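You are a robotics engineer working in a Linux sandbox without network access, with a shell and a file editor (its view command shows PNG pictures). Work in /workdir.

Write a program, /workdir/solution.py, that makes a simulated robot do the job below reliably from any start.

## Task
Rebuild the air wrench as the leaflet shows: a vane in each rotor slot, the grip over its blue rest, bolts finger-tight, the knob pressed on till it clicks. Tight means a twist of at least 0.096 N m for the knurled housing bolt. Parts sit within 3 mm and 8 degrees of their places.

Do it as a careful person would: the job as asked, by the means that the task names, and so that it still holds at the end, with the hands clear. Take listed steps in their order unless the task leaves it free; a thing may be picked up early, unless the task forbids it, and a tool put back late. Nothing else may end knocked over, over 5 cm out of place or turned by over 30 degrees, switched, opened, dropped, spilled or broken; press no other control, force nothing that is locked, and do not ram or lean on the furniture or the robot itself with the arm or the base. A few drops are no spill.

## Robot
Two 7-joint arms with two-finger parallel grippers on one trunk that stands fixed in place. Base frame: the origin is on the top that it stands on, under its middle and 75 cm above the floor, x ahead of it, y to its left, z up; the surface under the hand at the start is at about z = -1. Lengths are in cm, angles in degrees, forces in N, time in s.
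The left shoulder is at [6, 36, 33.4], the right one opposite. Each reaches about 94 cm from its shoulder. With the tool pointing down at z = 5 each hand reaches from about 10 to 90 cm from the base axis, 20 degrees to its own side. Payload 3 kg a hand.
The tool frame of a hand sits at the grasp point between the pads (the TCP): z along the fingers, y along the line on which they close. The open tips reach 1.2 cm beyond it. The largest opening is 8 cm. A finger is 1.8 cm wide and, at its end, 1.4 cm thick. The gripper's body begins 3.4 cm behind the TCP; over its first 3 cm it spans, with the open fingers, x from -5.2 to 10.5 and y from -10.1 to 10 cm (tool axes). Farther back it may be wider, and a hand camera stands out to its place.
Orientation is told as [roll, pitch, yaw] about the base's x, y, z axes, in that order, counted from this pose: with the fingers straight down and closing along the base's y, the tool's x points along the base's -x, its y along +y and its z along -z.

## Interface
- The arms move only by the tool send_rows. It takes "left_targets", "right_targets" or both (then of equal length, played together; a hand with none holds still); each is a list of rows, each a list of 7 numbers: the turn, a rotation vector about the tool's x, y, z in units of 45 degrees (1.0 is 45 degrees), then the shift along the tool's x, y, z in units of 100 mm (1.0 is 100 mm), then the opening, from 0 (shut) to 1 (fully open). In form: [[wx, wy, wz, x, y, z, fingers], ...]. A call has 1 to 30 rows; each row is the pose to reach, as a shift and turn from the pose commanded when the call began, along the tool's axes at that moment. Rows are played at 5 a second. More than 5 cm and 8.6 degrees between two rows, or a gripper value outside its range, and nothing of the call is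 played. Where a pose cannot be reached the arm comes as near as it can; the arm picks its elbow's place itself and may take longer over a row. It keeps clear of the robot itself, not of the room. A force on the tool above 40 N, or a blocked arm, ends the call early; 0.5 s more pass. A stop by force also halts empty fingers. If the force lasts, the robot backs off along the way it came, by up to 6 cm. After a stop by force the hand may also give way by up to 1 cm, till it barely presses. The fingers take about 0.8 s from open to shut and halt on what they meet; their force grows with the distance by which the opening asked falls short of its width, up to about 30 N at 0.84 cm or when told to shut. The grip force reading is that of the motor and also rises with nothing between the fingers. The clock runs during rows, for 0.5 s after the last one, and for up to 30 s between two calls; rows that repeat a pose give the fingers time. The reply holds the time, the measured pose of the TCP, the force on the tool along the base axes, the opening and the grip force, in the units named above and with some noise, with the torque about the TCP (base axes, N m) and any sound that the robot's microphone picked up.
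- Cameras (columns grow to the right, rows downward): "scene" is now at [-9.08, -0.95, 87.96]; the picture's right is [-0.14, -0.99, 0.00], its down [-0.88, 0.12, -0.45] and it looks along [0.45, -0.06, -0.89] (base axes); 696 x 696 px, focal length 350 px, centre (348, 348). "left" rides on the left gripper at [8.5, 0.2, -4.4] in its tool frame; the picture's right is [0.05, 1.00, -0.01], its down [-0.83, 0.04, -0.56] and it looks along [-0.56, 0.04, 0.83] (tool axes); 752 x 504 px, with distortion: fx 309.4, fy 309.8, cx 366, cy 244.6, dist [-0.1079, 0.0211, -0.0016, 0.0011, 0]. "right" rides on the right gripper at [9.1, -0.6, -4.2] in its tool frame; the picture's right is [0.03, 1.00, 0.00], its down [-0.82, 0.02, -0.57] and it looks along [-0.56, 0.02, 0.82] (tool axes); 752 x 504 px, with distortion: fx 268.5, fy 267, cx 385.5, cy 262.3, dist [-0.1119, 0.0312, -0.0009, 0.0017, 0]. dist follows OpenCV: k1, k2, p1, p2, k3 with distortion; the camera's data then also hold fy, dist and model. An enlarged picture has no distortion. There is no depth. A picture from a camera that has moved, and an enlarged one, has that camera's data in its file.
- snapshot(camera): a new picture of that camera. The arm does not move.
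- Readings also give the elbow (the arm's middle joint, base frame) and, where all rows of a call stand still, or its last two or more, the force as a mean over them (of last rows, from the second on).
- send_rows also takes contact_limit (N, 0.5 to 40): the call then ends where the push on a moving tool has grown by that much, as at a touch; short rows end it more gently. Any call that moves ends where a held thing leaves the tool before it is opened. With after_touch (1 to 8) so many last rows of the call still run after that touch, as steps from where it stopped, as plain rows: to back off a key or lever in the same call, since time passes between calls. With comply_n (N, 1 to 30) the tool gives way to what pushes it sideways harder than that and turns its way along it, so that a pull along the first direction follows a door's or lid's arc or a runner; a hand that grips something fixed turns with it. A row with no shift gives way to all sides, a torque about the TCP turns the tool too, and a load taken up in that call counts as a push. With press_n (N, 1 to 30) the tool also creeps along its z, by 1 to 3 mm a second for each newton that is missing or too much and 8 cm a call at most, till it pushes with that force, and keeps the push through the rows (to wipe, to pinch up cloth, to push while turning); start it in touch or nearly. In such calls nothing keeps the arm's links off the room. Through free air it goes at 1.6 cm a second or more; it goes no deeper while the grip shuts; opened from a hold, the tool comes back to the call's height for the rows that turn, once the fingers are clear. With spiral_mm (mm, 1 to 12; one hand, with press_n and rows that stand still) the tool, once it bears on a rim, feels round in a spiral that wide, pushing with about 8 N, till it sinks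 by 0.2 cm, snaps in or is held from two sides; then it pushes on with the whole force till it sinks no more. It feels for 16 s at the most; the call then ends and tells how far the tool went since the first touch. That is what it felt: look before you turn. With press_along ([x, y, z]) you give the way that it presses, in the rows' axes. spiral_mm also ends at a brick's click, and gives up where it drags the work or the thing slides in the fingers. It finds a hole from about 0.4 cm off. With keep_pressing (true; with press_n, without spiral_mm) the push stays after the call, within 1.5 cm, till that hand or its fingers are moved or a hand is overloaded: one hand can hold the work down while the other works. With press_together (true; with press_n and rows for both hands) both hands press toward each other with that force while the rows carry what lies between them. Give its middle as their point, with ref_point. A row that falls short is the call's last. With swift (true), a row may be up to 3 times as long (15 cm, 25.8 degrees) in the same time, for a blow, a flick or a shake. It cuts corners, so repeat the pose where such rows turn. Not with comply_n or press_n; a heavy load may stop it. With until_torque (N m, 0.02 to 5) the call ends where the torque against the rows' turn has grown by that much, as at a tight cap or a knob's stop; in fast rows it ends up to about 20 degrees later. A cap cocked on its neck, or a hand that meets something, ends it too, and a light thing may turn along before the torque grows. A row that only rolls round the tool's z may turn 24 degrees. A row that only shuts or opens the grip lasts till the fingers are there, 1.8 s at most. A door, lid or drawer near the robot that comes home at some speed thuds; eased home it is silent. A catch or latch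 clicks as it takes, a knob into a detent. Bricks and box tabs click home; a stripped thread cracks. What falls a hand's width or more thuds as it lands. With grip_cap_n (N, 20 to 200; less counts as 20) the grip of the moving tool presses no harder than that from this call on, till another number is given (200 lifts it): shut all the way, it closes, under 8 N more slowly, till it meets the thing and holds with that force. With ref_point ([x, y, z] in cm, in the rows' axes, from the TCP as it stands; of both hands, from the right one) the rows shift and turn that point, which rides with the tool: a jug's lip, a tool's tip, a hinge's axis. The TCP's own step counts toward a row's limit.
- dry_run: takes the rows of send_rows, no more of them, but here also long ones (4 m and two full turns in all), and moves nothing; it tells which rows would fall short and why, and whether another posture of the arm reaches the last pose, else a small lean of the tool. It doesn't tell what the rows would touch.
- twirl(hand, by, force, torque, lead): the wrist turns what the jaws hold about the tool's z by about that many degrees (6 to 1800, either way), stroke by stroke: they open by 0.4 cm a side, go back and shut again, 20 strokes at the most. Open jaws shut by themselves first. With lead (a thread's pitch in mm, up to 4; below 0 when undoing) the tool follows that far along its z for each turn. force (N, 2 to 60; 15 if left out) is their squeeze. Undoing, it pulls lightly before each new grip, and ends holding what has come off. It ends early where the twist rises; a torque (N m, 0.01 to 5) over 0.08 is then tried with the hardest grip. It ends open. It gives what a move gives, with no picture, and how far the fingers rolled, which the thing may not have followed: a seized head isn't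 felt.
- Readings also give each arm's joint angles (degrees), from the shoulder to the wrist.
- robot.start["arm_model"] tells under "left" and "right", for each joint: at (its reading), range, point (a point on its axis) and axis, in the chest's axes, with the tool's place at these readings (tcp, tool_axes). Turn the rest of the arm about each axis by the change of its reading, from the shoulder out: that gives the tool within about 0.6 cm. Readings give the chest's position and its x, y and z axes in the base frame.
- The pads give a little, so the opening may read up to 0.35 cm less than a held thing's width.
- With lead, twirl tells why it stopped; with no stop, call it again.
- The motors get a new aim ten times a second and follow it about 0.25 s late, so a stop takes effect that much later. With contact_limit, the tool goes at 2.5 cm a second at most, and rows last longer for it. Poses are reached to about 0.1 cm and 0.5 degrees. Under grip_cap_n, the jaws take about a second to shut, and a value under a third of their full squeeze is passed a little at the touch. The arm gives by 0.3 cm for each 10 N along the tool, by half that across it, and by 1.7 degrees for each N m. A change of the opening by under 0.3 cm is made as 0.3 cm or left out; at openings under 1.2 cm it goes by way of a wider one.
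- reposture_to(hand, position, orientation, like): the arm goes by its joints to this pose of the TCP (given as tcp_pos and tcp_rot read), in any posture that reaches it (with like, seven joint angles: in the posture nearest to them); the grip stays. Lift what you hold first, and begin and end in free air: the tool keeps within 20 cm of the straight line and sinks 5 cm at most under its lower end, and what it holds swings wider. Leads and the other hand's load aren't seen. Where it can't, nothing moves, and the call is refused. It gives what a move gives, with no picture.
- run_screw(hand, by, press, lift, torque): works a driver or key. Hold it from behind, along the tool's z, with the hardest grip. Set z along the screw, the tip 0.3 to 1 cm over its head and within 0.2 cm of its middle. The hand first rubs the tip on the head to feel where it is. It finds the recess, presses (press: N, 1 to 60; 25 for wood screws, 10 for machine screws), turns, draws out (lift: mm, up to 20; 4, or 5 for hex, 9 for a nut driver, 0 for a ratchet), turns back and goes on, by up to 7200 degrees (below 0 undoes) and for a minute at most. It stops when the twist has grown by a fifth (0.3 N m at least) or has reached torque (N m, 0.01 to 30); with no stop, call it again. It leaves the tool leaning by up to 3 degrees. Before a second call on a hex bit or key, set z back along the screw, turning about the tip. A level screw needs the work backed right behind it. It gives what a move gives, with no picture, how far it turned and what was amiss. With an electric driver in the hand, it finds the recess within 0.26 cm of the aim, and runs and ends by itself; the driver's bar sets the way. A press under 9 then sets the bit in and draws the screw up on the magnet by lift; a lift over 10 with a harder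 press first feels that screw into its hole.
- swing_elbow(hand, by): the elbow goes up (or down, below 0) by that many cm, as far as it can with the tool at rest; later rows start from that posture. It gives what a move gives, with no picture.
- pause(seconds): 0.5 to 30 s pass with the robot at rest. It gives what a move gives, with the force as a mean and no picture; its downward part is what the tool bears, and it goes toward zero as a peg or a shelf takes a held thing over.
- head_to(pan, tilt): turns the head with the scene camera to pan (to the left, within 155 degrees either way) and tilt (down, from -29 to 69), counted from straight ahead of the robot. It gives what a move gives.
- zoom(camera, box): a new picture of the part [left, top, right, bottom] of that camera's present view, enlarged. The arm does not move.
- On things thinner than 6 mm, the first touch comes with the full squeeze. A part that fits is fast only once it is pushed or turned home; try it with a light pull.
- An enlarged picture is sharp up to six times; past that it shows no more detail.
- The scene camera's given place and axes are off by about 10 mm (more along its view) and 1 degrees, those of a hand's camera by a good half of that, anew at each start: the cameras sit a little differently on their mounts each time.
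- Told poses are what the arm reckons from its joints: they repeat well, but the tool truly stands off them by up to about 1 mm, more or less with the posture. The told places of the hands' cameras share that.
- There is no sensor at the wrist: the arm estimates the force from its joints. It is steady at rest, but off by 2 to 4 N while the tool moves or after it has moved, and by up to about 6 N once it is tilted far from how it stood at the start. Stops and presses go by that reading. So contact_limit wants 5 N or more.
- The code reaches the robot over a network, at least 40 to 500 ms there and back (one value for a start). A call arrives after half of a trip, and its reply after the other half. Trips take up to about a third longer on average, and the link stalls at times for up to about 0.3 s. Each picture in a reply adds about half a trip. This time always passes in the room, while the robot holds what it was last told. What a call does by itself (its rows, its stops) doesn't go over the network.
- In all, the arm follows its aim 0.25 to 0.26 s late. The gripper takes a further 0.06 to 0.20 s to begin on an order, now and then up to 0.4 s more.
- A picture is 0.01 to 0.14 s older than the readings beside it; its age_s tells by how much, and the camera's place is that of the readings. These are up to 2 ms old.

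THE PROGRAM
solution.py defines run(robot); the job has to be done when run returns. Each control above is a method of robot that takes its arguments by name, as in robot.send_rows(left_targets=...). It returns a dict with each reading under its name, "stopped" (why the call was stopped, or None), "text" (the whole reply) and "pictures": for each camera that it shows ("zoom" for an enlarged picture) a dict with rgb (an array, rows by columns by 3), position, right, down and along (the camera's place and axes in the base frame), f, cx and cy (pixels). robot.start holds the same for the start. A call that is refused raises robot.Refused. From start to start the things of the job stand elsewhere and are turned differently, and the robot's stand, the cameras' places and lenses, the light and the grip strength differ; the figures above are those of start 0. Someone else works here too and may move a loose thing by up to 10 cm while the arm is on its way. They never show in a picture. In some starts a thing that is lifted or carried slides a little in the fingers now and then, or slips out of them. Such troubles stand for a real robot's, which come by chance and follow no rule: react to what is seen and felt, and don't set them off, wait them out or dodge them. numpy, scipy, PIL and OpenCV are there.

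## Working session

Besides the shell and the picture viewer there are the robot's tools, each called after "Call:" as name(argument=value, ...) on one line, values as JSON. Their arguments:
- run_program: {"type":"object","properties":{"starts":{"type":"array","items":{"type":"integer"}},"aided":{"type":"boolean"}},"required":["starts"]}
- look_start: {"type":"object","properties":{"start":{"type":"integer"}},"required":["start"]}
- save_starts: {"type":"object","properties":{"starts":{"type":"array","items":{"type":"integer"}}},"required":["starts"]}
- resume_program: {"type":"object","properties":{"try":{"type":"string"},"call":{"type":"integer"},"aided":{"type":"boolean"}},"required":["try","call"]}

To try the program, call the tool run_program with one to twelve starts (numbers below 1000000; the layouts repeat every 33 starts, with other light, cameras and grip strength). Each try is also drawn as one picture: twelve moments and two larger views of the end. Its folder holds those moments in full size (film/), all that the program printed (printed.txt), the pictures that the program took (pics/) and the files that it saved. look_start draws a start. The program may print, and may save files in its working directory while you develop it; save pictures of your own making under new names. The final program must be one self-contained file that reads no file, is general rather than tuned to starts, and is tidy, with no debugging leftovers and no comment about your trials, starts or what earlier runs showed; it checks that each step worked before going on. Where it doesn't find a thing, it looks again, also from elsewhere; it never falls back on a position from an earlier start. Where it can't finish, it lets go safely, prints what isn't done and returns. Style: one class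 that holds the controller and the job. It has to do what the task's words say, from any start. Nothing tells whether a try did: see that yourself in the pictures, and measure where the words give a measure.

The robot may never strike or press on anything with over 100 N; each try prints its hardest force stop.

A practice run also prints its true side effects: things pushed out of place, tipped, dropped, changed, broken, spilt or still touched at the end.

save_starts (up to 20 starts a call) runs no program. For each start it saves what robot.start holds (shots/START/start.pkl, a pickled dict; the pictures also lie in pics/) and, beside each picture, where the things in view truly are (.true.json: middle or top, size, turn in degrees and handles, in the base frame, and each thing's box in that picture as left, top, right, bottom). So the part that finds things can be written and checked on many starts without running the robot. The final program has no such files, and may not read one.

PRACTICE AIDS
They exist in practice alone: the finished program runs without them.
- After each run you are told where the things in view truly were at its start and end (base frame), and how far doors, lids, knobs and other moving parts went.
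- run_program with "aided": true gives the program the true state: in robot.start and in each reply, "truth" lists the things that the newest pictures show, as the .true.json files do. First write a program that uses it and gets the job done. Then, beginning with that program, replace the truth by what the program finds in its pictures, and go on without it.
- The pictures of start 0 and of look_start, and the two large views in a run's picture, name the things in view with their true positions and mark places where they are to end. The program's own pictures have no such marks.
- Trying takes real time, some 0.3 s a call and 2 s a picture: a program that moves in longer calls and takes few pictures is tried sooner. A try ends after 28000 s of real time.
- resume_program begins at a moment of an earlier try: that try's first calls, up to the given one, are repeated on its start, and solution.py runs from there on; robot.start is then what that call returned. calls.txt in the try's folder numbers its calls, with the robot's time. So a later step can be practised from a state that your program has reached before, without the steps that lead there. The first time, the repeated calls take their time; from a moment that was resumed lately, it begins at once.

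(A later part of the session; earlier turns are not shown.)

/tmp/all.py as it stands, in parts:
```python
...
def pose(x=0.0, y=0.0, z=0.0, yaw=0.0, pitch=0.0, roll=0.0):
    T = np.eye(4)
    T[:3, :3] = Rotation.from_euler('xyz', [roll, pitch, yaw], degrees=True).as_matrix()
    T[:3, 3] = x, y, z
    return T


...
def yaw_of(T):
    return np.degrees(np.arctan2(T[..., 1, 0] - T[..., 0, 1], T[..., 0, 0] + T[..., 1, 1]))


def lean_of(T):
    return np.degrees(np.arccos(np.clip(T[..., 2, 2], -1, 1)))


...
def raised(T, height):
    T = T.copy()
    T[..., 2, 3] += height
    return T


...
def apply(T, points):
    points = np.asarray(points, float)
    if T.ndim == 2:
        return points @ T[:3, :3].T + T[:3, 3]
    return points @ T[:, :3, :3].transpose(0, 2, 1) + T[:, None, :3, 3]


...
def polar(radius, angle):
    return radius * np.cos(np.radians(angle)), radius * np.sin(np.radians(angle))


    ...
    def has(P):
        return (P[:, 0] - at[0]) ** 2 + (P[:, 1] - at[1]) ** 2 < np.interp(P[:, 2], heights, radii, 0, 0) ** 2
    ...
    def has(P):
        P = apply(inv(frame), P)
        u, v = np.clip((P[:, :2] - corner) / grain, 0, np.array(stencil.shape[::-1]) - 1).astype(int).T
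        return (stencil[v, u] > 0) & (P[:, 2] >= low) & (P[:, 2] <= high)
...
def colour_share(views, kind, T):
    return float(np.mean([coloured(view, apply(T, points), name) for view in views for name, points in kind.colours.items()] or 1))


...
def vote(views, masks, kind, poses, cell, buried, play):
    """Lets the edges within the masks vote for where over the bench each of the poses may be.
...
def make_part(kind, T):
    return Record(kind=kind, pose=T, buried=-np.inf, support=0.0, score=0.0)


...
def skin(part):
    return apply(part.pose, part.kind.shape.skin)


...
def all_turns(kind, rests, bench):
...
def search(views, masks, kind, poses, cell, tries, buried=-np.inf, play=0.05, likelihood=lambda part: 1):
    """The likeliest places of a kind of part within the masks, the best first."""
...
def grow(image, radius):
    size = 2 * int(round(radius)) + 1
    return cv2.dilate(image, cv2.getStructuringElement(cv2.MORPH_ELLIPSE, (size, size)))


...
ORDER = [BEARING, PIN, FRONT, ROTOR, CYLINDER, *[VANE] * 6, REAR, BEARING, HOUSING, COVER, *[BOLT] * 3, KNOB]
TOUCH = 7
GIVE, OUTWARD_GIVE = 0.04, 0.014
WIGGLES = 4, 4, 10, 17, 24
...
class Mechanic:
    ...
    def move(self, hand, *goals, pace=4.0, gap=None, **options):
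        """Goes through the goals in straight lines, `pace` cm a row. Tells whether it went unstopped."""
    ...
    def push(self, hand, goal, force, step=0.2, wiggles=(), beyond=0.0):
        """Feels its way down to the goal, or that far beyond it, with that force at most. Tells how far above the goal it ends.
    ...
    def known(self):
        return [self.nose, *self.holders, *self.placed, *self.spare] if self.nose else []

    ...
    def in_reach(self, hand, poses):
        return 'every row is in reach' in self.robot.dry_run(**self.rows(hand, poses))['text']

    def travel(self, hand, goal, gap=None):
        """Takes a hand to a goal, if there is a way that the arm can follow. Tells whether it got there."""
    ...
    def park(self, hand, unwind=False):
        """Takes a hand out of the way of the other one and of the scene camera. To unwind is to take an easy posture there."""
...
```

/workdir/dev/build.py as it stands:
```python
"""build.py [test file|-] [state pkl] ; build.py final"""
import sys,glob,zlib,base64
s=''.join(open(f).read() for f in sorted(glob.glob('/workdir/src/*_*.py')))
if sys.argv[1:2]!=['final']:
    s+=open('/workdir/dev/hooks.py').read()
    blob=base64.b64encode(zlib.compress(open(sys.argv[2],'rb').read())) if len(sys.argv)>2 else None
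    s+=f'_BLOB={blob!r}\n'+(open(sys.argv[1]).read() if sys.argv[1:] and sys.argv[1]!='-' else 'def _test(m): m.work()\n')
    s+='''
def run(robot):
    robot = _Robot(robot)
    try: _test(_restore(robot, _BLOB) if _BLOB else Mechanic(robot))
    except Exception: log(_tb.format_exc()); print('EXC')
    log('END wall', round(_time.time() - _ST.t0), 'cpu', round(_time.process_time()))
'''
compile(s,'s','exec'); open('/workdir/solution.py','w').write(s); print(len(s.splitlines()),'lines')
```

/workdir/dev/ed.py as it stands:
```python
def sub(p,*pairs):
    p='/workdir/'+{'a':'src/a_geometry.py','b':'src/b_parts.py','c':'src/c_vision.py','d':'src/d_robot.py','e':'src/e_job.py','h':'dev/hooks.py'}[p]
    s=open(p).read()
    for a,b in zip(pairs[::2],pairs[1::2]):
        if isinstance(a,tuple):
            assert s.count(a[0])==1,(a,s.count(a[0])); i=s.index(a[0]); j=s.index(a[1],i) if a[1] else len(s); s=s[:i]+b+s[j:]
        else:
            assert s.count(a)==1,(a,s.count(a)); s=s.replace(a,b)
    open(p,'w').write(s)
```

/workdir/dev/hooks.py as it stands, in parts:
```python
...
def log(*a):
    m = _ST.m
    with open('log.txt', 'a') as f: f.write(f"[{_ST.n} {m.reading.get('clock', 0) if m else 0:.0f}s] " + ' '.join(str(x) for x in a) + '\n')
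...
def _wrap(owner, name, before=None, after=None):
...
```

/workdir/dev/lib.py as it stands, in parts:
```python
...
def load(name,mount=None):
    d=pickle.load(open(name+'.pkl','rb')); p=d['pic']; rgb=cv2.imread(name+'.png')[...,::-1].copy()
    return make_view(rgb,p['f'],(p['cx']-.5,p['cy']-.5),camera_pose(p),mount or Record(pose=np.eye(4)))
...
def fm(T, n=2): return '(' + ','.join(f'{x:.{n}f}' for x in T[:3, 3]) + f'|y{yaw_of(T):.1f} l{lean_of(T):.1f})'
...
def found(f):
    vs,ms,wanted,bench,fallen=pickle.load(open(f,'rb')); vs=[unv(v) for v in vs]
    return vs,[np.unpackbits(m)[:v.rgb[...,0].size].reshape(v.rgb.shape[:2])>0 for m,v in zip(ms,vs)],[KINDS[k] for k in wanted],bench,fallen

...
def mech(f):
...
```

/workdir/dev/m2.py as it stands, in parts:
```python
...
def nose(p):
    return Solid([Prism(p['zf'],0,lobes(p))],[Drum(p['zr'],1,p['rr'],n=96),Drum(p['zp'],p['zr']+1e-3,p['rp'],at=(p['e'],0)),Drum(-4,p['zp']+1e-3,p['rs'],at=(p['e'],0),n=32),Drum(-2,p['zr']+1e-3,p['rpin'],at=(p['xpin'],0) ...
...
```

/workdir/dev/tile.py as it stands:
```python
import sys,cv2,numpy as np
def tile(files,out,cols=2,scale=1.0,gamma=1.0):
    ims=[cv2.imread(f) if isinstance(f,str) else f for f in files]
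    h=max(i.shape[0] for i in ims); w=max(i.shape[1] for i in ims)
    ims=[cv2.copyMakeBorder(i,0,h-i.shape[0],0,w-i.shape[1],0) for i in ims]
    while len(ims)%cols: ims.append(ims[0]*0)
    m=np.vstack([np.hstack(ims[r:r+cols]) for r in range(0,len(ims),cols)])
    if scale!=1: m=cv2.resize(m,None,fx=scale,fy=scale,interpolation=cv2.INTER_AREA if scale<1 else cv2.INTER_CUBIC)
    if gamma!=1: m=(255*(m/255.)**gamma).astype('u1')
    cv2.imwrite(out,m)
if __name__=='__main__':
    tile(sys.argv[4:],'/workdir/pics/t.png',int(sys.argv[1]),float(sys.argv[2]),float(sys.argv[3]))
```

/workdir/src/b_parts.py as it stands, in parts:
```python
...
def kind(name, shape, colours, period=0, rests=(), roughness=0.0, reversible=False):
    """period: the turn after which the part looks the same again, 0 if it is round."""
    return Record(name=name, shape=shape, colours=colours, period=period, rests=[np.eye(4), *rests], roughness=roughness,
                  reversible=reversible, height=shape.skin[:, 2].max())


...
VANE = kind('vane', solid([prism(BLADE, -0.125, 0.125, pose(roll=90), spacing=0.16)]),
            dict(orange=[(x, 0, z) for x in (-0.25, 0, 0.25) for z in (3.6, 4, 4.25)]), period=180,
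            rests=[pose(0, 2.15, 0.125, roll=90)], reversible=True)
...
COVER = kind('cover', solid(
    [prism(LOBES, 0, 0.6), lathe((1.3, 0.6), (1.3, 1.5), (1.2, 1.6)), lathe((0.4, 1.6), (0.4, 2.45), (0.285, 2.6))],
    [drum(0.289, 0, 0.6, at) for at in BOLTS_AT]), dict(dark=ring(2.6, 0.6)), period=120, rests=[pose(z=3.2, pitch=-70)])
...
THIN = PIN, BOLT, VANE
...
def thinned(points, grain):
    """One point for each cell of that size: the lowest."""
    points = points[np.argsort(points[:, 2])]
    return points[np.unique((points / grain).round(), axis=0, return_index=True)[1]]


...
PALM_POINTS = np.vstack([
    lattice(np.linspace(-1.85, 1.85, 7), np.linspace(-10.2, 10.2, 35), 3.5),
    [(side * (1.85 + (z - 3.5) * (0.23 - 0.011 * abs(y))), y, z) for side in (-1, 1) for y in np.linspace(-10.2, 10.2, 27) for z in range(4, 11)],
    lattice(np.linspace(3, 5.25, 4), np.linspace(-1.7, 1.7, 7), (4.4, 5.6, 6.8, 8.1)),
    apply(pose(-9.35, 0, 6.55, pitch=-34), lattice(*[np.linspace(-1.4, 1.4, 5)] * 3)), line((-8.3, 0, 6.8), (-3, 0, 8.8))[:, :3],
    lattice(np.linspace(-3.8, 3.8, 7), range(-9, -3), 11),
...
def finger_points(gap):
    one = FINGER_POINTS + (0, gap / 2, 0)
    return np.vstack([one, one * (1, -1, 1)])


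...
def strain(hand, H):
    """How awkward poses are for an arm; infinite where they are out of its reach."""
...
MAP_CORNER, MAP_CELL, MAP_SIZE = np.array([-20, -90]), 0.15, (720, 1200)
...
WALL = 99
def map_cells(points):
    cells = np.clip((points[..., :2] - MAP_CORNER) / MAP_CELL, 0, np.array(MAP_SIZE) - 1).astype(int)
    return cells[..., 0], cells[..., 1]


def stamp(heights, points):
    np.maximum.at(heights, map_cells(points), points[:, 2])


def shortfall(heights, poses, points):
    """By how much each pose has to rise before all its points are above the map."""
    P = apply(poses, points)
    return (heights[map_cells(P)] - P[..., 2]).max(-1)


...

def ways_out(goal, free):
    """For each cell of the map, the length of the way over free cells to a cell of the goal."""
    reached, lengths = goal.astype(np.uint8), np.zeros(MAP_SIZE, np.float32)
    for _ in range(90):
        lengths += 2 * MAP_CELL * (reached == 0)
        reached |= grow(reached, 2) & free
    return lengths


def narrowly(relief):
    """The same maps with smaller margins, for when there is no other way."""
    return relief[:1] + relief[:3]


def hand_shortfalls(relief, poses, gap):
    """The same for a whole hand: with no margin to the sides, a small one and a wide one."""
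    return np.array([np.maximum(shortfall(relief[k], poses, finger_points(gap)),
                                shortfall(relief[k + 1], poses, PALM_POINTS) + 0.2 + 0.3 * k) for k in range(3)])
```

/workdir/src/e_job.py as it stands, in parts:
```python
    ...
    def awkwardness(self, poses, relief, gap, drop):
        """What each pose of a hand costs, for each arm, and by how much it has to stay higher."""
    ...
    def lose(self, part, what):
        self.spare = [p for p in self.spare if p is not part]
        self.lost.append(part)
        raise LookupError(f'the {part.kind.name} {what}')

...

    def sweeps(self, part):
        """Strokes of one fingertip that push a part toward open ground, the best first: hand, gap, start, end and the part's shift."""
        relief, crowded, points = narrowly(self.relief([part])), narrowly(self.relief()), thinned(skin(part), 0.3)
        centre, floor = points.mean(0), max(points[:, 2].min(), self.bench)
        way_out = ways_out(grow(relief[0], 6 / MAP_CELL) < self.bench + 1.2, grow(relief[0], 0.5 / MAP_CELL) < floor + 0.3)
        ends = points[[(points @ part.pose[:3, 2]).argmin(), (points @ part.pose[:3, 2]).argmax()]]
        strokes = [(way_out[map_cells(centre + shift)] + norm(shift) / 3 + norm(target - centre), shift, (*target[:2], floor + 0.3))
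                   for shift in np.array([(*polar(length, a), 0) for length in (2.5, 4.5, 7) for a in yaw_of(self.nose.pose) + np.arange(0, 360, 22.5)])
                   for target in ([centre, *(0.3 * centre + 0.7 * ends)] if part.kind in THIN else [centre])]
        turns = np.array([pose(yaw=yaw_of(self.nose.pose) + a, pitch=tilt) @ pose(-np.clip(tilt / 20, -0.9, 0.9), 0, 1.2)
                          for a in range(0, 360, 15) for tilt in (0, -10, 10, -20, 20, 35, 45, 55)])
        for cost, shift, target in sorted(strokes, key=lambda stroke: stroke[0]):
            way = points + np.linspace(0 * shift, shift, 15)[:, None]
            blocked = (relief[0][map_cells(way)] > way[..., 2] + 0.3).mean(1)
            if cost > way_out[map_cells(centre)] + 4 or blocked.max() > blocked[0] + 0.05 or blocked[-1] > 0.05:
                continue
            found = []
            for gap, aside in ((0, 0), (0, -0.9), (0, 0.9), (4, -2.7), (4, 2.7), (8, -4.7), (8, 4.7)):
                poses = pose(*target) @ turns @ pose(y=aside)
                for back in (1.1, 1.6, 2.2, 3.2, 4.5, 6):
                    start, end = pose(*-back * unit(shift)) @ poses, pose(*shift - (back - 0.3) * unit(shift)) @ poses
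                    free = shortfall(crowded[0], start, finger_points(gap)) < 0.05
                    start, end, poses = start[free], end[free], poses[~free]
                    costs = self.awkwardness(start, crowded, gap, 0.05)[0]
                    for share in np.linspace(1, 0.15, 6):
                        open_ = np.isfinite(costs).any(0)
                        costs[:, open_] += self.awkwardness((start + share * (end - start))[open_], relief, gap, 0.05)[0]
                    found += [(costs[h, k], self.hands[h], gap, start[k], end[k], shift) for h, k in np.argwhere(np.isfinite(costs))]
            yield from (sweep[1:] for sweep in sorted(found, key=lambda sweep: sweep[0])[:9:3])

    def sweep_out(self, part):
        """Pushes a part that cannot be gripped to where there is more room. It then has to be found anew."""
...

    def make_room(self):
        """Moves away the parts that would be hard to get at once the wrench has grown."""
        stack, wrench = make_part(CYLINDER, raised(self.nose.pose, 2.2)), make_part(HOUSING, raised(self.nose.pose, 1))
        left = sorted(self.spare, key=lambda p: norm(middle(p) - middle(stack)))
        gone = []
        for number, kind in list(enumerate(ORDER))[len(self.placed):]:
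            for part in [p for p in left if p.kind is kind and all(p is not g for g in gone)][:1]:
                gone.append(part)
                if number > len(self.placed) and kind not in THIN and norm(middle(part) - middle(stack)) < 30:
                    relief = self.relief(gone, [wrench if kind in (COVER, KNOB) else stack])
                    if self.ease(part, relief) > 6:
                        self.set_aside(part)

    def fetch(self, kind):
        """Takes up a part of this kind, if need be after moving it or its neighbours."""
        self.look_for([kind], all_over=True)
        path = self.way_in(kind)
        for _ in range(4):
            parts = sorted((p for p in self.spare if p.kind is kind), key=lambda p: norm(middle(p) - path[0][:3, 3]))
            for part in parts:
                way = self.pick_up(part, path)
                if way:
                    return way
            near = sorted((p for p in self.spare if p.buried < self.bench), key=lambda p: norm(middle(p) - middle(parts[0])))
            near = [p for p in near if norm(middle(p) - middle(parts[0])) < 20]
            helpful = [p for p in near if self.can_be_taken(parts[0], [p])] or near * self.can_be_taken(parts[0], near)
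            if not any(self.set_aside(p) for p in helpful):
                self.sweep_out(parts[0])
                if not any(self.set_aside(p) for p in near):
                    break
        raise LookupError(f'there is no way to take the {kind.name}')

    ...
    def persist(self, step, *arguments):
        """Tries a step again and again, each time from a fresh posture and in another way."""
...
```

```bash
cd /workdir/dev; ./lg 034_start1 210 | sed -n '1,22p'; echo ...; ./lg 034_start1 210 | awk '/===== rotor/{f=1} f' | head -48
```

```text
[59 94s] find_parts 9 None hou(35.5,-31.7,-0.9|y-93.5 l0.7)0.68 cyl(30.5,40.8,-0.7|y57.2 l0.3)0.77 fro(41.7,20.3,-0.7|y170.2 l0.2)0.80 rea(45.8,26.1,-0.7|y-165.9 l0.2)0.74 bea(14.6,-2.1,-0.7|y0.0 l0.0)0.69 bea(
[59 94s] find_parts 2 None blo(24.3,-24.6,-0.7|y82.5 l1.7)0.76 rac(26.8,4.1,-0.8|y82.2 l1.5)0.50
[74 138s] find_parts 4 block bol(24.1,-26.3,-0.7|y0.1 l1.5)0.59 bol(23.6,-30.3,-0.7|y-0.0 l1.6)0.52 bol(23.2,-34.2,-0.7|y2.5 l1.6)0.51 pin(24.6,-22.3,-0.7|y0.5 l0.4)0.64
[88 160s] find_parts 6 rack van(26.5,2.4,-0.2|y-7.3 l0.5)0.40 van(26.1,-1.1,-0.1|y-7.0 l0.7)0.39 van(27.3,9.3,-0.1|y172.2 l1.0)0.39 van(25.7,-4.7,-0.1|y172.1 l1.8)0.38 van(26.9,5.8,-0.2|y-7.3 l0.6)0.36 van(27.8
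[99 170s] find_parts 9 None hou(35.5,-31.7,-0.9|y-93.5 l0.7)0.68 cov(21.0,-35.5,2.5|y82.1 l70.7)0.35 cyl(30.6,40.8,-0.7|y57.2 l0.3)0.77 fro(41.7,20.3,-0.7|y170.2 l0.2)0.81 rea(45.8,26.1,-0.7|y-165.8 l0.3)0.74 b
[99 170s] NOTE scan [ 21. -37.   3.] ['cover', 'knob']
[113 200s] find_stray cover (17.7,-28.4,3.1|y-1.2 l122.2)0.19 26s
[113 200s] find_stray knob  2s
[113 200s] NOTE scan [44. -6.  0.] ['cover', 'knob']
[119 236s] find_stray cover (44.9,3.2,1.9|y46.4 l119.3)0.12 31s
[119 236s] find_stray knob (44.2,-6.4,-0.7|y51.4 l0.3)0.38 5s
[119 236s] NOTE scan [ 21 -42] ['cover']
[122 270s] find_stray cover (19.4,-33.9,3.2|y34.1 l138.9)0.28 15s
[122 270s] NOTE scan [21 42] ['cover']
[129 304s] find_stray cover (18.7,30.7,2.1|y-96.8 l44.4)0.33 10s
[129 304s] ===== make room
[129 304s] ASIDE knob
[131 304s] plan knob (44.23,-6.39,-0.72|y51.4 l0.3) right cost 0.2 w2.35 pick (44.6,-6.4,0.9|y-3.6 l4.8) put (52.3,-35.7,0.9|y45.0 l5.0) lift 0.00
[138 332s] close False (44.23,-6.39,-0.72|y51.4 l0.3) chg (-0.00,0.00,0.00|-0.0,0.0,-0.0) sup 0.38
[138 332s] TROUBLE LookupError('the knob is not where it was')
[143 338s]    reposture_to left {'hand': 'left', 'position': [50.1655531769377, 52.07494673630643, 40.0], 'orientation': [0, 0, 0.0], 'like': [-20, -10, 0, 120, 0, 65, -20]} [50.17, 52.11, 39.99] F [0.2, -1.8, 
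[148 348s]    reposture_to right {'hand': 'right', 'position': [50.1655531769377, -52.07494673630643, 40.0], 'orientation': [0, 0, 0.0], 'like': [-20, -10, 0, 120, 0, 65, -20]} [50.18, -52.1, 39.95] F [1.8, 0.4
...
[338 574s] ===== rotor 3 wall 610
[343 582s] plan rotor (7.26,-14.96,-0.72|y27.9 l0.4) left cost 2.5 w4 pick (7.2,-15.0,5.3|y-112.1 l0.4) put (37.8,-4.2,9.8|y-86.8 l0.0) lift 0.00
[349 591s] close True (7.18,-15.00,-0.62|y26.9 l0.1) chg (-0.09,0.00,0.09|0.0,0.3,-1.0) sup 0.45
[352 594s] still True (0.02,0.01,-0.00|-0.0,-0.0,-0.0) sup 0.50
[360 602s]    send_rows left {} [27.41, -10.46, 10.9] F [0.5, -1.1, 0.4] gap 0.0 stopped in row 9 (left hand): the held thing left the tool; the commanded pose is now the measured one 
[360 604s] let go at (7.44,-9.62,-0.47|y140.2 l0.1) F [0.5, -1.1, 0.4]
[363 608s] TROUBLE LookupError('the rotor is not in the fingers')
[368 614s]    reposture_to right {'hand': 'right', 'position': [50.1655531769377, -52.07494673630643, 40.0], 'orientation': [0, 0, 0.0], 'like': [-20, -10, 0, 120, 0, 65, -20]} [50.12, -52.05, 40.03] F [1.8, 0.
[373 623s]    reposture_to left {'hand': 'left', 'position': [50.1655531769377, 52.07494673630643, 40.0], 'orientation': [0, 0, 0.0], 'like': [-20, -10, 0, 120, 0, 65, -20]} [50.16, 52.13, 40.0] F [-0.5, -1.7, 
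[381 624s] find_parts 7 None hou(35.5,-31.7,-0.9|y-93.5 l0.6)0.70 cov(19.9,-22.0,2.4|y174.9 l67.4)0.38 cyl(30.5,40.8,-0.7|y57.2 l0.3)0.74 rea(45.8,26.1,-0.7|y-165.9 l0.2)0.74 bea(14.6,-2.1,-0.7|y-0.0 l0.0)0.69 
[381 624s] ===== rotor 3 wall 661
[381 624s] plan rotor (8.69,-19.30,1.32|y150.3 l90.3) NONE
[381 624s] ASIDE rotor
[383 624s] plan rotor (8.69,-19.30,1.32|y150.3 l90.3) right cost 17.7 w1.17 pick (8.4,-18.6,1.7|y136.5 l31.5) put (41.6,-48.6,1.7|y46.2 l16.6) lift 0.00
[387 652s] close True (8.71,-19.43,1.33|y153.9 l89.6) chg (0.01,0.08,-0.11|0.1,-0.8,3.9) sup 0.43
[389 652s] plan rotor (8.71,-19.43,1.33|y153.9 l89.6) right cost 17.4 w1.17 pick (8.4,-18.8,1.7|y136.5 l31.5) put (41.6,-48.5,1.8|y45.9 l14.2) lift 0.00
[392 658s] close True (8.69,-19.45,1.30|y154.0 l89.6) chg (0.04,0.01,-0.00|-0.0,-0.0,0.0) sup 0.43
[395 660s] still True (-0.01,-0.02,0.01|0.0,0.0,0.0) sup 0.51
[403 672s]    send_rows right {} [41.57, -43.27, 7.43] F [0.7, -1.6, -3.8] gap 1.1 stopped in row 12 (right hand): the force on the tool passed its limit at 47 N (the readings are from after th 
[403 675s] TROUBLE LookupError('the rotor could not be set down')
[405 675s]    send_rows right {} [26.9, -19.85, 7.39] F [0.9, -1.2, 0.0] gap 0.0 stopped in row 16 (right hand): the held thing left the tool; the commanded pose is now the measured one 
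[405 679s] let go at (17.55,-8.97,1.61|y-159.6 l94.0) F [0.9, -1.2, 0.0]
[408 683s] TROUBLE LookupError('the rotor is not in the fingers')
[413 688s]    reposture_to left {'hand': 'left', 'position': [50.1655531769377, 52.07494673630643, 40.0], 'orientation': [0, 0, 0.0], 'like': [-20, -10, 0, 120, 0, 65, -20]} [50.19, 52.07, 40.0] F [-1.3, -1.7, 
[418 698s]    reposture_to right {'hand': 'right', 'position': [50.1655531769377, -52.07494673630643, 40.0], 'orientation': [0, 0, 0.0], 'like': [-20, -10, 0, 120, 0, 65, -20]} [50.19, -52.09, 39.98] F [1.3, -0
[426 698s] find_parts 7 None hou(47.9,-46.9,-0.5|y-78.3 l9.8)0.73 cyl(30.5,40.8,-0.7|y57.2 l0.2)0.74 rea(45.8,26.1,-0.7|y-165.9 l0.2)0.75 bea(14.6,-2.1,-0.7|y-0.0 l0.0)0.68 kno(44.2,-6.4,-0.7|y-0.0 l0.1)0.31 ro
[426 698s] ===== rotor 3 wall 735
[428 698s] plan rotor (31.58,-27.75,1.41|y81.5 l91.7) right cost 7.1 w4 pick (32.4,-22.1,1.6|y81.9 l40.0) put (38.0,-4.6,9.4|y113.6 l51.7) lift 0.00
[438 737s] close True (31.68,-27.78,1.31|y85.3 l90.5) chg (0.10,-0.10,-0.01|-1.4,-1.2,2.3) sup 0.48
[441 740s] still True (0.00,0.02,-0.06|0.0,-0.0,0.0) sup 0.34
[442 740s]    send_rows right {'contact_limit': 7} [32.41, -22.17, 2.68] F [0.0, -1.5, 2.0] gap 4.9 stopped in row 5 (right hand): the force on the tool changed by as much as was asked; the commanded pose now l
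[442 742s] TROUBLE LookupError('the fingers did not get round the rotor')
[447 750s]    reposture_to left {'hand': 'left', 'position': [25.863058301812874, 78.59646599072255, 40.0], 'orientation': [0, 0, 45.00000000000001], 'like': [-65, -10, 0, 120, 0, 65, -20]} [25.8, 78.62, 39.98]
[452 762s]    reposture_to right {'hand': 'right', 'position': [25.863058301812874, -78.59646599072255, 40.0], 'orientation': [0, 0, -45.00000000000001], 'like': [-65, -10, 0, 120, 0, 65, -20]} [25.88, -78.6, 4
[460 763s] find_parts 7 None hou(47.8,-46.8,-0.4|y161.6 l9.7)0.74 cyl(30.5,40.8,-0.7|y57.0 l0.3)0.68 rea(45.8,26.1,-0.7|y-165.8 l0.3)0.75 bea(14.6,-2.1,-0.7|y-0.0 l0.0)0.68 kno(44.2,-6.4,-0.7|y-0.0 l0.1)0.34 ro
[460 763s] ===== rotor 3 wall 792
[462 763s] plan rotor (31.59,-27.74,1.40|y81.5 l91.5) right cost 7.0 w4 pick (32.4,-22.1,1.7|y82.0 l40.0) put (38.0,-4.6,9.4|y113.8 l51.5) lift 0.00
[472 802s] close True (31.62,-27.76,1.20|y84.7 l89.7) chg (0.21,-0.03,-0.01|-0.8,-1.7,2.4) sup 0.46
[475 805s] still True (-0.00,-0.03,0.04|-0.0,0.0,0.0) sup 0.37
[476 805s]    send_rows right {'contact_limit': 7} [32.34, -22.17, 2.71] F [1.6, -1.1, 1.1] gap 4.9 stopped in row 5 (right hand): the force on the tool changed by as much as was asked; the commanded pose now l
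[476 807s] TROUBLE LookupError('the fingers did not get round the rotor')
[482 816s]    reposture_to left {'hand': 'left', 'position': [51.97293723448887, 26.228150531565312, 40.0], 'orientation': [0, 0, -31.999999999999993], 'like': [12, -10, 0, 120, 0, 65, -20]} [51.99, 26.31, 39.9
[487 826s]    reposture_to right {'hand': 'right', 'position': [51.97293723448887, -26.228150531565312, 40.0], 'orientation': [0, 0, 31.999999999999993], 'like': [12, -10, 0, 120, 0, 65, -20]} [51.97, -26.27, 3
[495 827s] find_parts 7 None hou(47.8,-46.8,-0.4|y161.7 l9.7)0.75 cyl(30.5,40.8,-0.7|y57.2 l0.3)0.75 rea(45.8,26.1,-0.7|y-165.9 l0.2)0.74 bea(14.6,-2.1,-0.7|y0.0 l0.1)0.69 kno(44.2,-6.4,-0.7|y-0.0 l0.1)0.30 rot
[495 827s] ===== rotor 3 wall 853
[495 827s] plan rotor (32.75,-19.20,1.25|y-97.1 l89.2) NONE
[495 827s] ASIDE rotor
[497 827s] plan rotor (32.75,-19.20,1.25|y-97.1 l89.2) right cost 3.1 w1.17 pick (32.6,-20.3,1.7|y82.3 l5.0) put (40.0,-35.1,1.7|y-90.0 l4.2) lift 0.00
```

View /workdir/runs/034_start1/film.png

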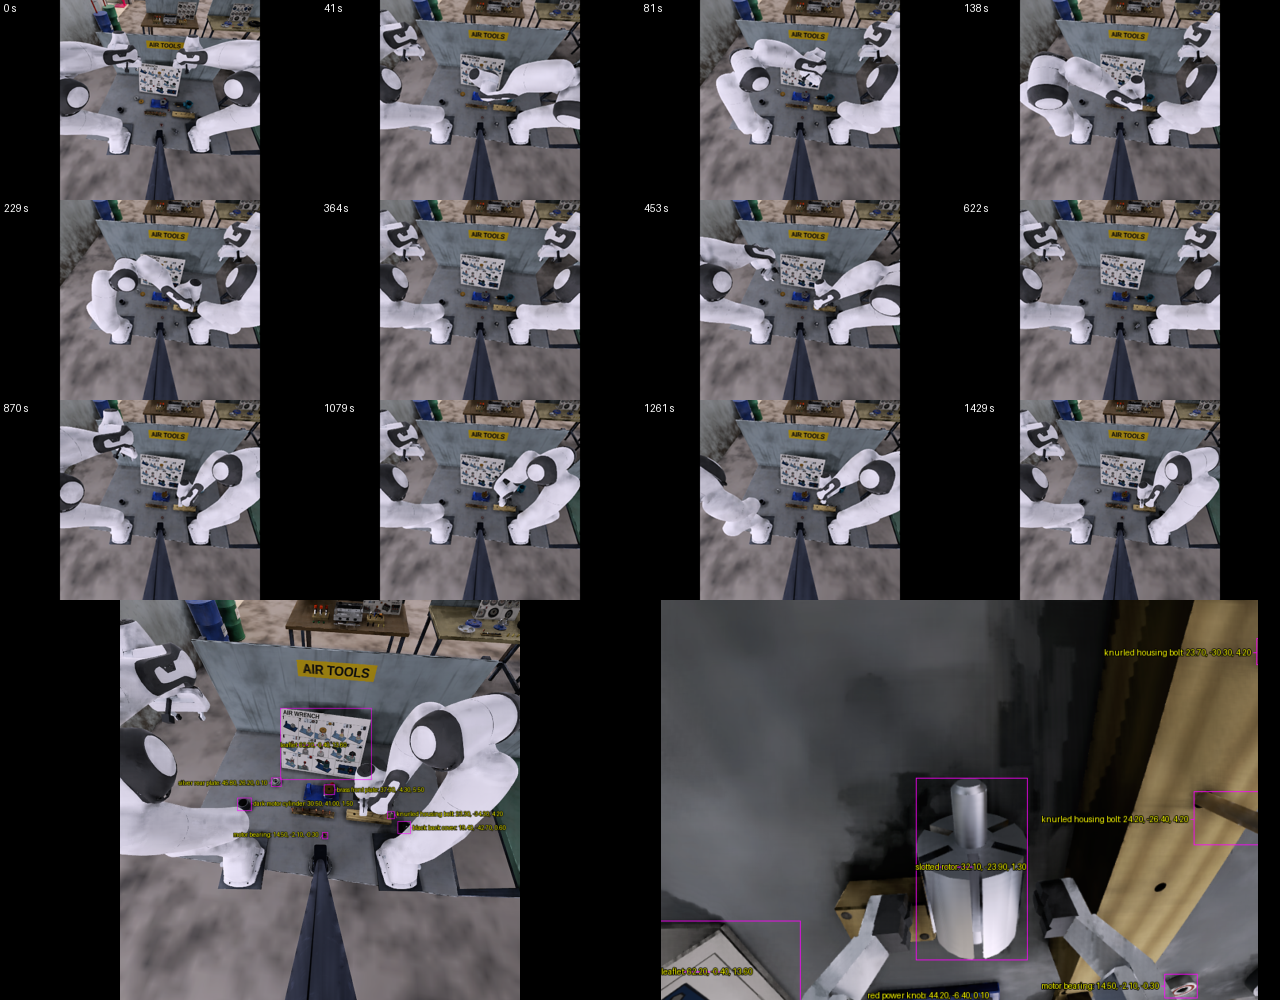

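```bash
cd /workdir/runs/034_start1; ls o01[0-4]*; cd /workdir/dev; python3 tile.py 1 0.8 1 ../runs/034_start1/o0122_stray.jpg ../runs/034_start1/o0129_stray.jpg ../runs/034_start1/o0138_closeknob.jpg; grep -n "  dry" ../runs/034_start1/log.txt | head -12 | cut -c1-200
```

```text
o0113_stray.jpg
o0119_stray.jpg
o0122_stray.jpg
o0129_stray.jpg
o0138_closeknob.jpg
9:[105 194s]   dry left left hand would fall short: row 5, 6, 7 (row 5: the arm would meet the other arm; short by 1.3 cm and 21.0 degrees; no clear posture reaches the last pose from here; it does wi
10:[106 194s]   dry left left hand would fall short: row 4, 5, 6, 7 (row 4: the arm would meet the other arm; short by 1.1 cm and 9.0 degrees; no clear posture reaches the last pose from here; it does
11:[107 194s]   dry left left hand would fall short: row 5, 6, 7 (row 5: the arm would meet the other arm; short by 1.0 cm and 3.0 degrees; no clear posture reaches the last pose from here; it does wi
12:[108 194s]   dry left left hand would fall short: row 4, 5, 6, 7 (row 4: the arm would meet the other arm; short by 0.6 cm and 5.0 degrees; no clear posture reaches the last pose from here)
13:[109 194s]   dry left left hand would fall short: row 4, 5, 6, 7 (row 4: the arm would meet the other arm; short by 1.7 cm and 16.0 degrees; no clear posture reaches the last pose from here)
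14:[110 194s]   dry left left hand would fall short: row 5, 6, 7 (row 5: the arm would meet the other arm; short by 1.1 cm and 8.0 degrees; no clear posture reaches the last pose from here)
```

View /workdir/pics/t.png

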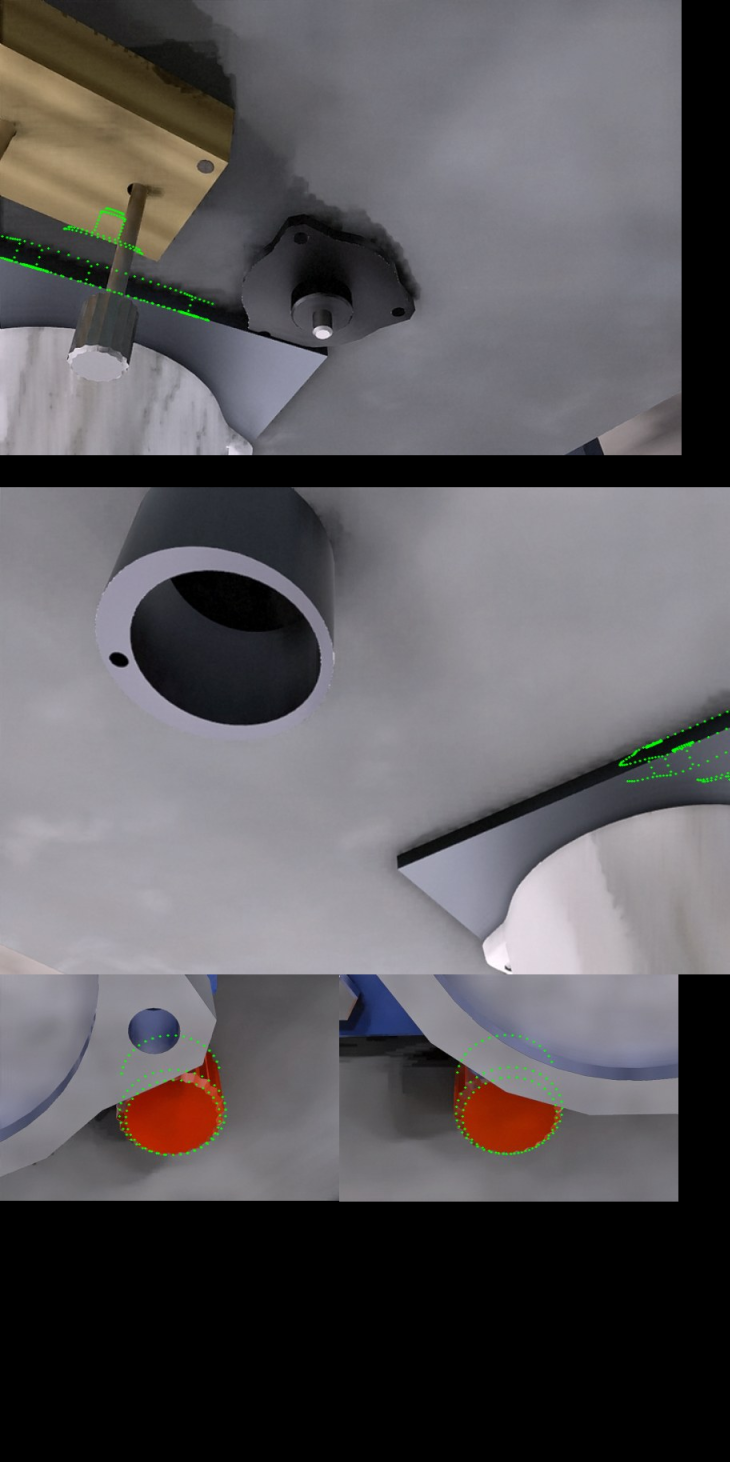

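```bash
cd /workdir/dev; cat > t25.py <<'EOF'
from lib import *
vs,ms,wanted,bench,st=found('../runs/034_start1/g0122.pkl')
print(len(vs), bench, vs[0].grey, ms[0].mean())
t=time.time()
poses=all_turns(COVER,COVER.rests,bench)
v=vote(vs,ms,COVER,poses,0.12,-np.inf,0.05)
print(len(poses),len(v),time.time()-t)
for k,(s,T) in enumerate(v):
    if k<6 or (norm(T[:2,3]-(19.4,-42.7))<1 and lean_of(T)<5 and k<400): print(k,'%.4f'%s,fm(T),'%.2f'%colour_share(vs,COVER,T))
r=search(vs,ms,COVER,all_turns(COVER,COVER.rests[:1],bench),0.12,14)
for p in r[:3]: print(fm(p.pose),p.score,p.support)
EOF
python3 t25.py | head -30
```

```text
1 -0.7041131030559322 [ 96.  96. 103.] 0.9200619652301625
80 480 0.4557492733001709
0 0.2530 (27.74,-34.48,2.50|y0.0 l70.0) 0.45
1 0.2528 (27.98,-32.44,2.50|y0.0 l70.0) 0.18
2 0.2520 (27.97,-33.87,2.50|y6.0 l70.0) 0.42
3 0.2455 (27.86,-33.16,2.50|y0.0 l70.0) 0.18
4 0.2374 (27.02,-32.92,2.50|y0.0 l70.0) 0.00
5 0.2226 (27.25,-32.69,2.50|y-6.0 l70.0) 0.00
176 0.0591 (19.20,-42.88,-0.70|y42.0 l0.0) 0.85
348 0.0475 (19.20,-42.88,-0.70|y36.0 l0.0) 0.85
(19.12,-42.96,-0.73|y41.1 l0.2) 0.5159113425044206 0.6080383679516386
(27.49,-34.32,-0.70|y14.2 l0.1) 0.050955955619144004 0.1050966584644845
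(20.21,-31.16,-0.69|y113.8 l0.2) 0.044098169012714204 0.08084664318997604
```

```bash
cd /workdir/dev; export OMP_NUM_THREADS=1 OPENBLAS_NUM_THREADS=1; cat > t26.py <<'EOF'
from lib import *
m=mech('../runs/034_start15/s10_1114*.pkl'); v=[p for p in m.spare if p.kind is VANE][0]
N=m.nose.pose; print(fm(N), apply(inv(N)@v.pose,[(0,0,0),(0,0,4.3)]).round(2))
relief=narrowly(m.relief([v]))
turns=np.array([pose(yaw=yaw_of(N)+a,pitch=t)@pose(-np.clip(t/20,-.9,.9),0,1.2) for a in range(0,360,15) for t in (0,-10,10,-20,20,35,45,55)])
t=time.time()
for y in np.arange(7,-16,-1.):
    row=''
    for x in np.arange(-15,9,1.):
        P=apply(N,(x,y,0)); h=relief[0][map_cells(P)]
        if h>m.bench+1.2: row+=' #'; continue
        P[2]=h+0.25; n=0
        for gap,aside in ((0,0),(0,-1.2),(0,1.2),(4,-2.7),(4,2.7),(8,-5.2),(8,5.2)):
            c=m.awkwardness(pose(*P)@turns@pose(y=aside),relief,gap,0.05)[0]; n+=np.isfinite(c).sum()
            if n>9: break
        row+=' '+('.' if n>9 else str(n))
    print('%3d'%y,row)
print(time.time()-t)
EOF
python3 t26.py
```

```text
(35.27,1.06,5.16|y-85.7 l0.0) [[-2.47 -2.64 -5.12]
 [-6.06 -0.28 -5.15]]
  7  . . . . . . . . . . . . . . . . . . . . . . . .
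  6  . . . . . . . . . 6 . 0 8 0 4 6 8 6 . . . . . .
  5  . . . . . . . . . . . . . 0 0 0 2 5 5 . . . . .
  4  . . . # . . . . . . . . 0 # # # # # 0 . # . . .
  3  . . . . . . . . . . . 4 0 # # # # # 0 . . . . .
  2  . 4 . 0 0 0 0 0 3 . 6 0 0 # # # # # 0 0 . . . .
  1  . 8 . 0 # # 0 0 3 . 7 0 # # # # # # # 0 2 . 7 .
  0  . 0 . 0 # # 0 0 4 . 4 0 # # # # # # # # 2 . 6 .
 -1  . 3 . 0 # # 0 4 5 7 4 0 # # # # # # # 0 . . 5 .
 -2  . 6 . 0 0 0 6 . . . 8 2 0 # # # # # 0 0 . . 9 .
 -3  . 5 . . . . . . . . . . 0 # # # # # 0 . . . . .
 -4  . . # # . . . . . . . . 0 # # # # # 0 . # . . .
 -5  . . . . . . . . . . . . . 0 0 0 3 3 . . . . . .
 -6  . . . . . . . . . . . . 6 . . . . . . . . . . .
 -7  . . . . . . . . . . . . . . . . . . . . . . . .
 -8  . . . . . . . . . . . . . . . . . . . . . . . .
 -9  . . . . . . . . . . . . . . . . . . . . . . . .
-10  . . . . . . . . . . . . . . . . . . . . . . . .
-11  # # # # # # # # # # # # # 0 # 0 # 0 # . . . . .
-12  # # # # # # # # # # # # # # # # # # # . . . . .
-13  # 0 # 0 # 0 # # # # # # # # # # # # # . . . . .
-14  . . . . . . . . . . . . . . . . . . . . . . . .
-15  . . . . . . . . . . . . . . . . . . . . . . . .
52.21742820739746
```

```bash
cd /workdir/dev; export OMP_NUM_THREADS=1 OPENBLAS_NUM_THREADS=1; cp -r ../src ../src_034; cat > e9.py <<'EOF'
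from ed import sub
sub('e', ("    def sweeps(self, part):", "    def make_room(self):"), '''    def drags(self, part):
        """Strokes of a fingertip that bears on a part and draws it toward open ground: hand, gap, start and shift, the best first."""
        relief, points = narrowly(self.relief([part])), skin(part)
        own = np.full(MAP_SIZE, -WALL, np.float32)
        stamp(own, points)
        own = cv2.morphologyEx(own, cv2.MORPH_CLOSE, np.ones((3, 3)))
        tall = np.maximum(relief[0] - self.bench - 1, 0).clip(0, 8)
        crowding = sum(cv2.GaussianBlur(grow(tall, reach / MAP_CELL), (0, 0), reach / MAP_CELL) for reach in (1, 3))
        targets = thinned(points * (1, 1, 0), 0.6 if part.kind in THIN else 1.5)
        turns = np.array([pose(yaw=yaw_of(self.nose.pose) + a, pitch=tilt) @ pose(x - np.clip(tilt / 20, -0.9, 0.9), 0, 1.2)
                          for a in range(0, 360, 15) for tilt in (0, -10, 10, -20, 20, 35, 50) for x in ((0,) if tilt else (-0.5, 0.5))])
        found = []
        for gap, aside in ((0, -0.9), (0, 0.9), (4, -2.7), (4, 2.7), (8, -5), (8, 5)):
            starts = (np.array([pose(*target) for target in targets])[:, None] @ turns @ pose(y=aside)).reshape(-1, 4, 4)
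            tips = apply(starts, [(0, -aside, -1.2)])[:, 0]
            starts = raised(starts, shortfall(own, starts, finger_points(gap)[::3]))
            free = shortfall(relief[0], starts, np.vstack([finger_points(gap)[::7], PALM_POINTS[::5]])) < 0
            starts, tips = starts[free], tips[free]
            costs = np.array([strain(hand, starts) for hand in self.hands]) + norm((tips - points.mean(0))[:, :2], axis=1)
            order = np.argsort(costs.min(0))[:np.isfinite(costs).any(0).sum()]
            order = order[np.unique(np.geomspace(1, len(order) + 1, 150, endpoint=False).astype(int) - 1)] if len(order) else order
            starts, tips = starts[order], tips[order]
            costs = self.awkwardness(starts, relief, gap, 0)[0] / 3 + norm((tips - points.mean(0))[:, :2], axis=1) / 2
            for heading in yaw_of(self.nose.pose) + np.arange(0, 360, 22.5):
                alive = np.flatnonzero(np.isfinite(costs).any(0))
                for length in np.arange(0.7, 8, 0.7):
                    shift = np.array([*polar(length, heading), 0])
                    alive = alive[hand_shortfalls(relief[:2], pose(*shift) @ starts[alive], gap)[0] < 0]
                    if not len(alive):
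                        break
                    blocked = sum(other.kind.shape.has(apply(inv(other.pose), points + shift + (0, 0, 0.2))).mean()
                                  for other in self.known() if other is not part)
                    total = costs[:, alive] + crowding[map_cells(points + shift)].mean() + 12 * blocked - min(length, 3)
                    h, k = np.unravel_index(total.argmin(), total.shape)
                    found.append((total[h, k], self.hands[h], gap, starts[alive[k]], shift))
                    if blocked > 0.4:
                        break
        return [stroke[1:] for stroke in sorted(found, key=lambda stroke: stroke[0])]

    def drag_out(self, part):
        """Draws a part that cannot be gripped to where there is more room. It then has to be found anew."""
        for hand, gap, start, shift in self.drags(part)[:60]:
            self.park(self.other(hand))
            if self.travel(hand, raised(start, 3), gap) and self.in_reach(hand, [start, pose(*shift) @ start]):
                if self.move(hand, raised(start, 0.4), pace=0.5, contact_limit=TOUCH):
                    self.push(hand, raised(start, -0.5), 3, 0.1)
                    pressed = raised(hand.aim, -DRAG * GIVE)
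                    self.move(hand, pressed)
                    self.move(hand, pose(*shift) @ pressed, pace=0.4, contact_limit=2 * TOUCH)
                    part.pose = pose(*shift) @ part.pose
                self.move(hand, raised(hand.aim, 1), raised(hand.aim, 6), pace=1)
                self.lose(part, 'has been drawn into the open')

''', "self.sweep_out(parts[0])", "self.drag_out(parts[0])")
sub('d', "TOUCH = 7\n", "TOUCH, DRAG = 7, 4\n")
sub('b', "for k in range(3)])", "for k in range(len(relief) - 1)])", ("def ways_out(", "def narrowly("), "")
EOF
python3 e9.py; cat > t27.py <<'EOF'
from lib import *
m=mech('../runs/034_start15/s10_1114*.pkl'); v=[p for p in m.spare if p.kind is VANE][0]
N=m.nose.pose; t=time.time(); r=m.drags(v); print(len(r),time.time()-t)
for h,g,S,s in r[:6]: print(h.name,g,fm(inv(N)@S),(s@N[:3,:3]).round(1))
m=mech('../runs/032_start1/s10_1355*.pkl'); N=m.nose.pose; v=make_part(VANE,pickle.load(open('lean.pkl','rb'))); m.spare=[p for p in m.spare if p.kind is not VANE]+[v]
print(apply(inv(N)@v.pose,[(0,0,0),(0,0,4.3)]).round(2)); t=time.time(); r=m.drags(v); print(len(r),time.time()-t)
for h,g,S,s in r[:6]: print(h.name,g,fm(inv(N)@S),(s@N[:3,:3]).round(1))
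import resource; print(resource.getrusage(0).ru_maxrss/1e3)
EOF
python3 t27.py
```

```text
109 1.7883012294769287
left 4 (-5.75,-3.22,-3.70|y-15.0 l10.0) [-1.3 -3.2  0. ]
left 8 (-6.62,3.04,-3.74|y15.0 l0.0) [-2.1  5.2  0. ]
left 4 (-5.88,-3.74,-3.79|y-15.0 l10.0) [-1.1 -2.6  0. ]
left 8 (-6.62,3.04,-3.74|y15.0 l0.0) [-1.9  4.5  0. ]
left 4 (-7.12,-3.02,-3.81|y-15.0 l0.0) [-0.  -2.8  0. ]
left 8 (-6.62,3.04,-3.74|y15.0 l0.0) [-1.6  3.9  0. ]
[[-4.86 -2.79 -5.18]
 [-2.25 -3.11 -1.77]]
547 2.548358678817749
left 8 (-2.53,-8.00,-1.34|y15.0 l10.0) [-2.4 -5.8  0. ]
left 8 (-2.53,-8.00,-1.34|y15.0 l10.0) [-2.7 -6.5  0. ]
right 8 (-2.53,-8.00,-1.34|y-165.0 l10.0) [-2.4 -5.8  0. ]
right 8 (-2.53,-8.00,-1.34|y-165.0 l10.0) [-2.7 -6.5  0. ]
left 8 (-2.53,-8.00,-1.34|y15.0 l10.0) [-2.1 -5.2  0. ]
right 8 (-2.53,-8.00,-1.34|y-165.0 l10.0) [-2.1 -5.2  0. ]
308.1
```

```bash
cd /workdir/dev; ls ../runs/034_start15/s10_1114*; sed -n '788,790p' ../runs/034_start15/calls.txt | cut -c1-100; cat > x8.py <<'EOF'
def _test(m):
    global PARKING
    PARKING = PARKING[:6]
    m.persist(m.install, ORDER[len(m.placed)])
EOF
python3 - <<'EOF'
from ed import sub
sub('h',"#MORE","""_wrap(Mechanic, 'drags', after=lambda r, b, s, p: log('NOTE drags', len(r), apply(inv(s.nose.pose) @ p.pose, [(0, 0, 0), (0, 0, p.kind.height)]).round(1).tolist(), *[(h.name, g, fm(inv(s.nose.pose) @ S), (v @ s.nose.pose[:3, :3]).round(1).tolist()) for h, g, S, v in r[:1]]))
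#MORE""")
EOF
python3 build.py x8.py ../runs/034_start15/s10_1114*.pkl
```

```text
../runs/034_start15/s10_1114.5.pkl
788 1114.6 s zoom
789 1114.8 s zoom
790 1145.0 s dry_run
2110 lines
```

Call:
resume_program(try="034_start15", call=789)

```text
start 15: the program ran to its end; ended at 1429 s after 184 calls; force stops 0; side effects: none; picture: runs/035_start15/film.png
truly, at the start (base frame, cm): motor bearing middle [26.3, 18.1, -0.5], turned -1.0 degrees; brass front plate middle [30.8, 26.1, -0.5], turned -51.0 degrees; slotted rotor middle [33.5, -22.2, 1.1], turned -111.0 degrees; dark motor cylinder middle [45.3, 4.0, 1.3], turned -100.0 degrees; silver rear plate middle [6.9, 12.4, -0.1], turned -28.0 degrees; motor bearing middle [23.6, 30.4, -0.5], turned 135.0 degrees; teal wrench housing middle [39.3, -20.8, 2.4], turned -75.0 degrees; black back cover middle [45.6, -16.2, 0.4], turned -112.0 degrees; knurled housing bolt middle [26.2, -23.2, 4.0], turned -86.0 degrees; knurled housing bolt middle [26.5, -27.2, 4.0], turned -86.0 degrees; knurled housing bolt middle [26.8, -31.1, 4.0], turned -86.0 degrees; red power knob middle [46.4, 15.5, -0.1], turned 133.0 degrees; leaflet middle [63.1, 9.1, 13.0], turned -84.0 degrees
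truly, at the end (base frame, cm): dowel pin middle [35.4, -1.3, 7.4], turned -41.0 degrees; brass front plate middle [35.3, 1.2, 5.3], turned -86.0 degrees; slotted rotor middle [35.3, 1.2, 7.6], turned 37.0 degrees; dark motor cylinder middle [35.3, 1.1, 7.9], turned -86.0 degrees; rotor vane middle [33.7, 1.0, 7.9], turned -173.0 degrees; rotor vane middle [34.3, 2.5, 7.9], turned -53.0 degrees; rotor vane middle [34.6, -0.3, 7.9], turned -113.0 degrees; rotor vane middle [35.9, 2.7, 7.9], turned -113.0 degrees; rotor vane middle [36.8, 1.4, 7.9], turned -173.0 degrees; rotor vane middle [36.1, 0.1, 7.9], turned 127.0 degrees; silver rear plate middle [6.9, 12.4, -0.1], turned -28.0 degrees; motor bearing middle [23.6, 30.4, -0.5], turned 135.0 degrees; teal wrench housing middle [42.3, -21.2, 2.4], turned -76.0 degrees; black back cover middle [45.6, -16.2, 0.4], turned -112.0 degrees; knurled housing bolt middle [26.2, -23.2, 4.0], turned -86.0 degrees; knurled housing bolt middle [26.5, -27.2, 4.0], turned -86.0 degrees
```

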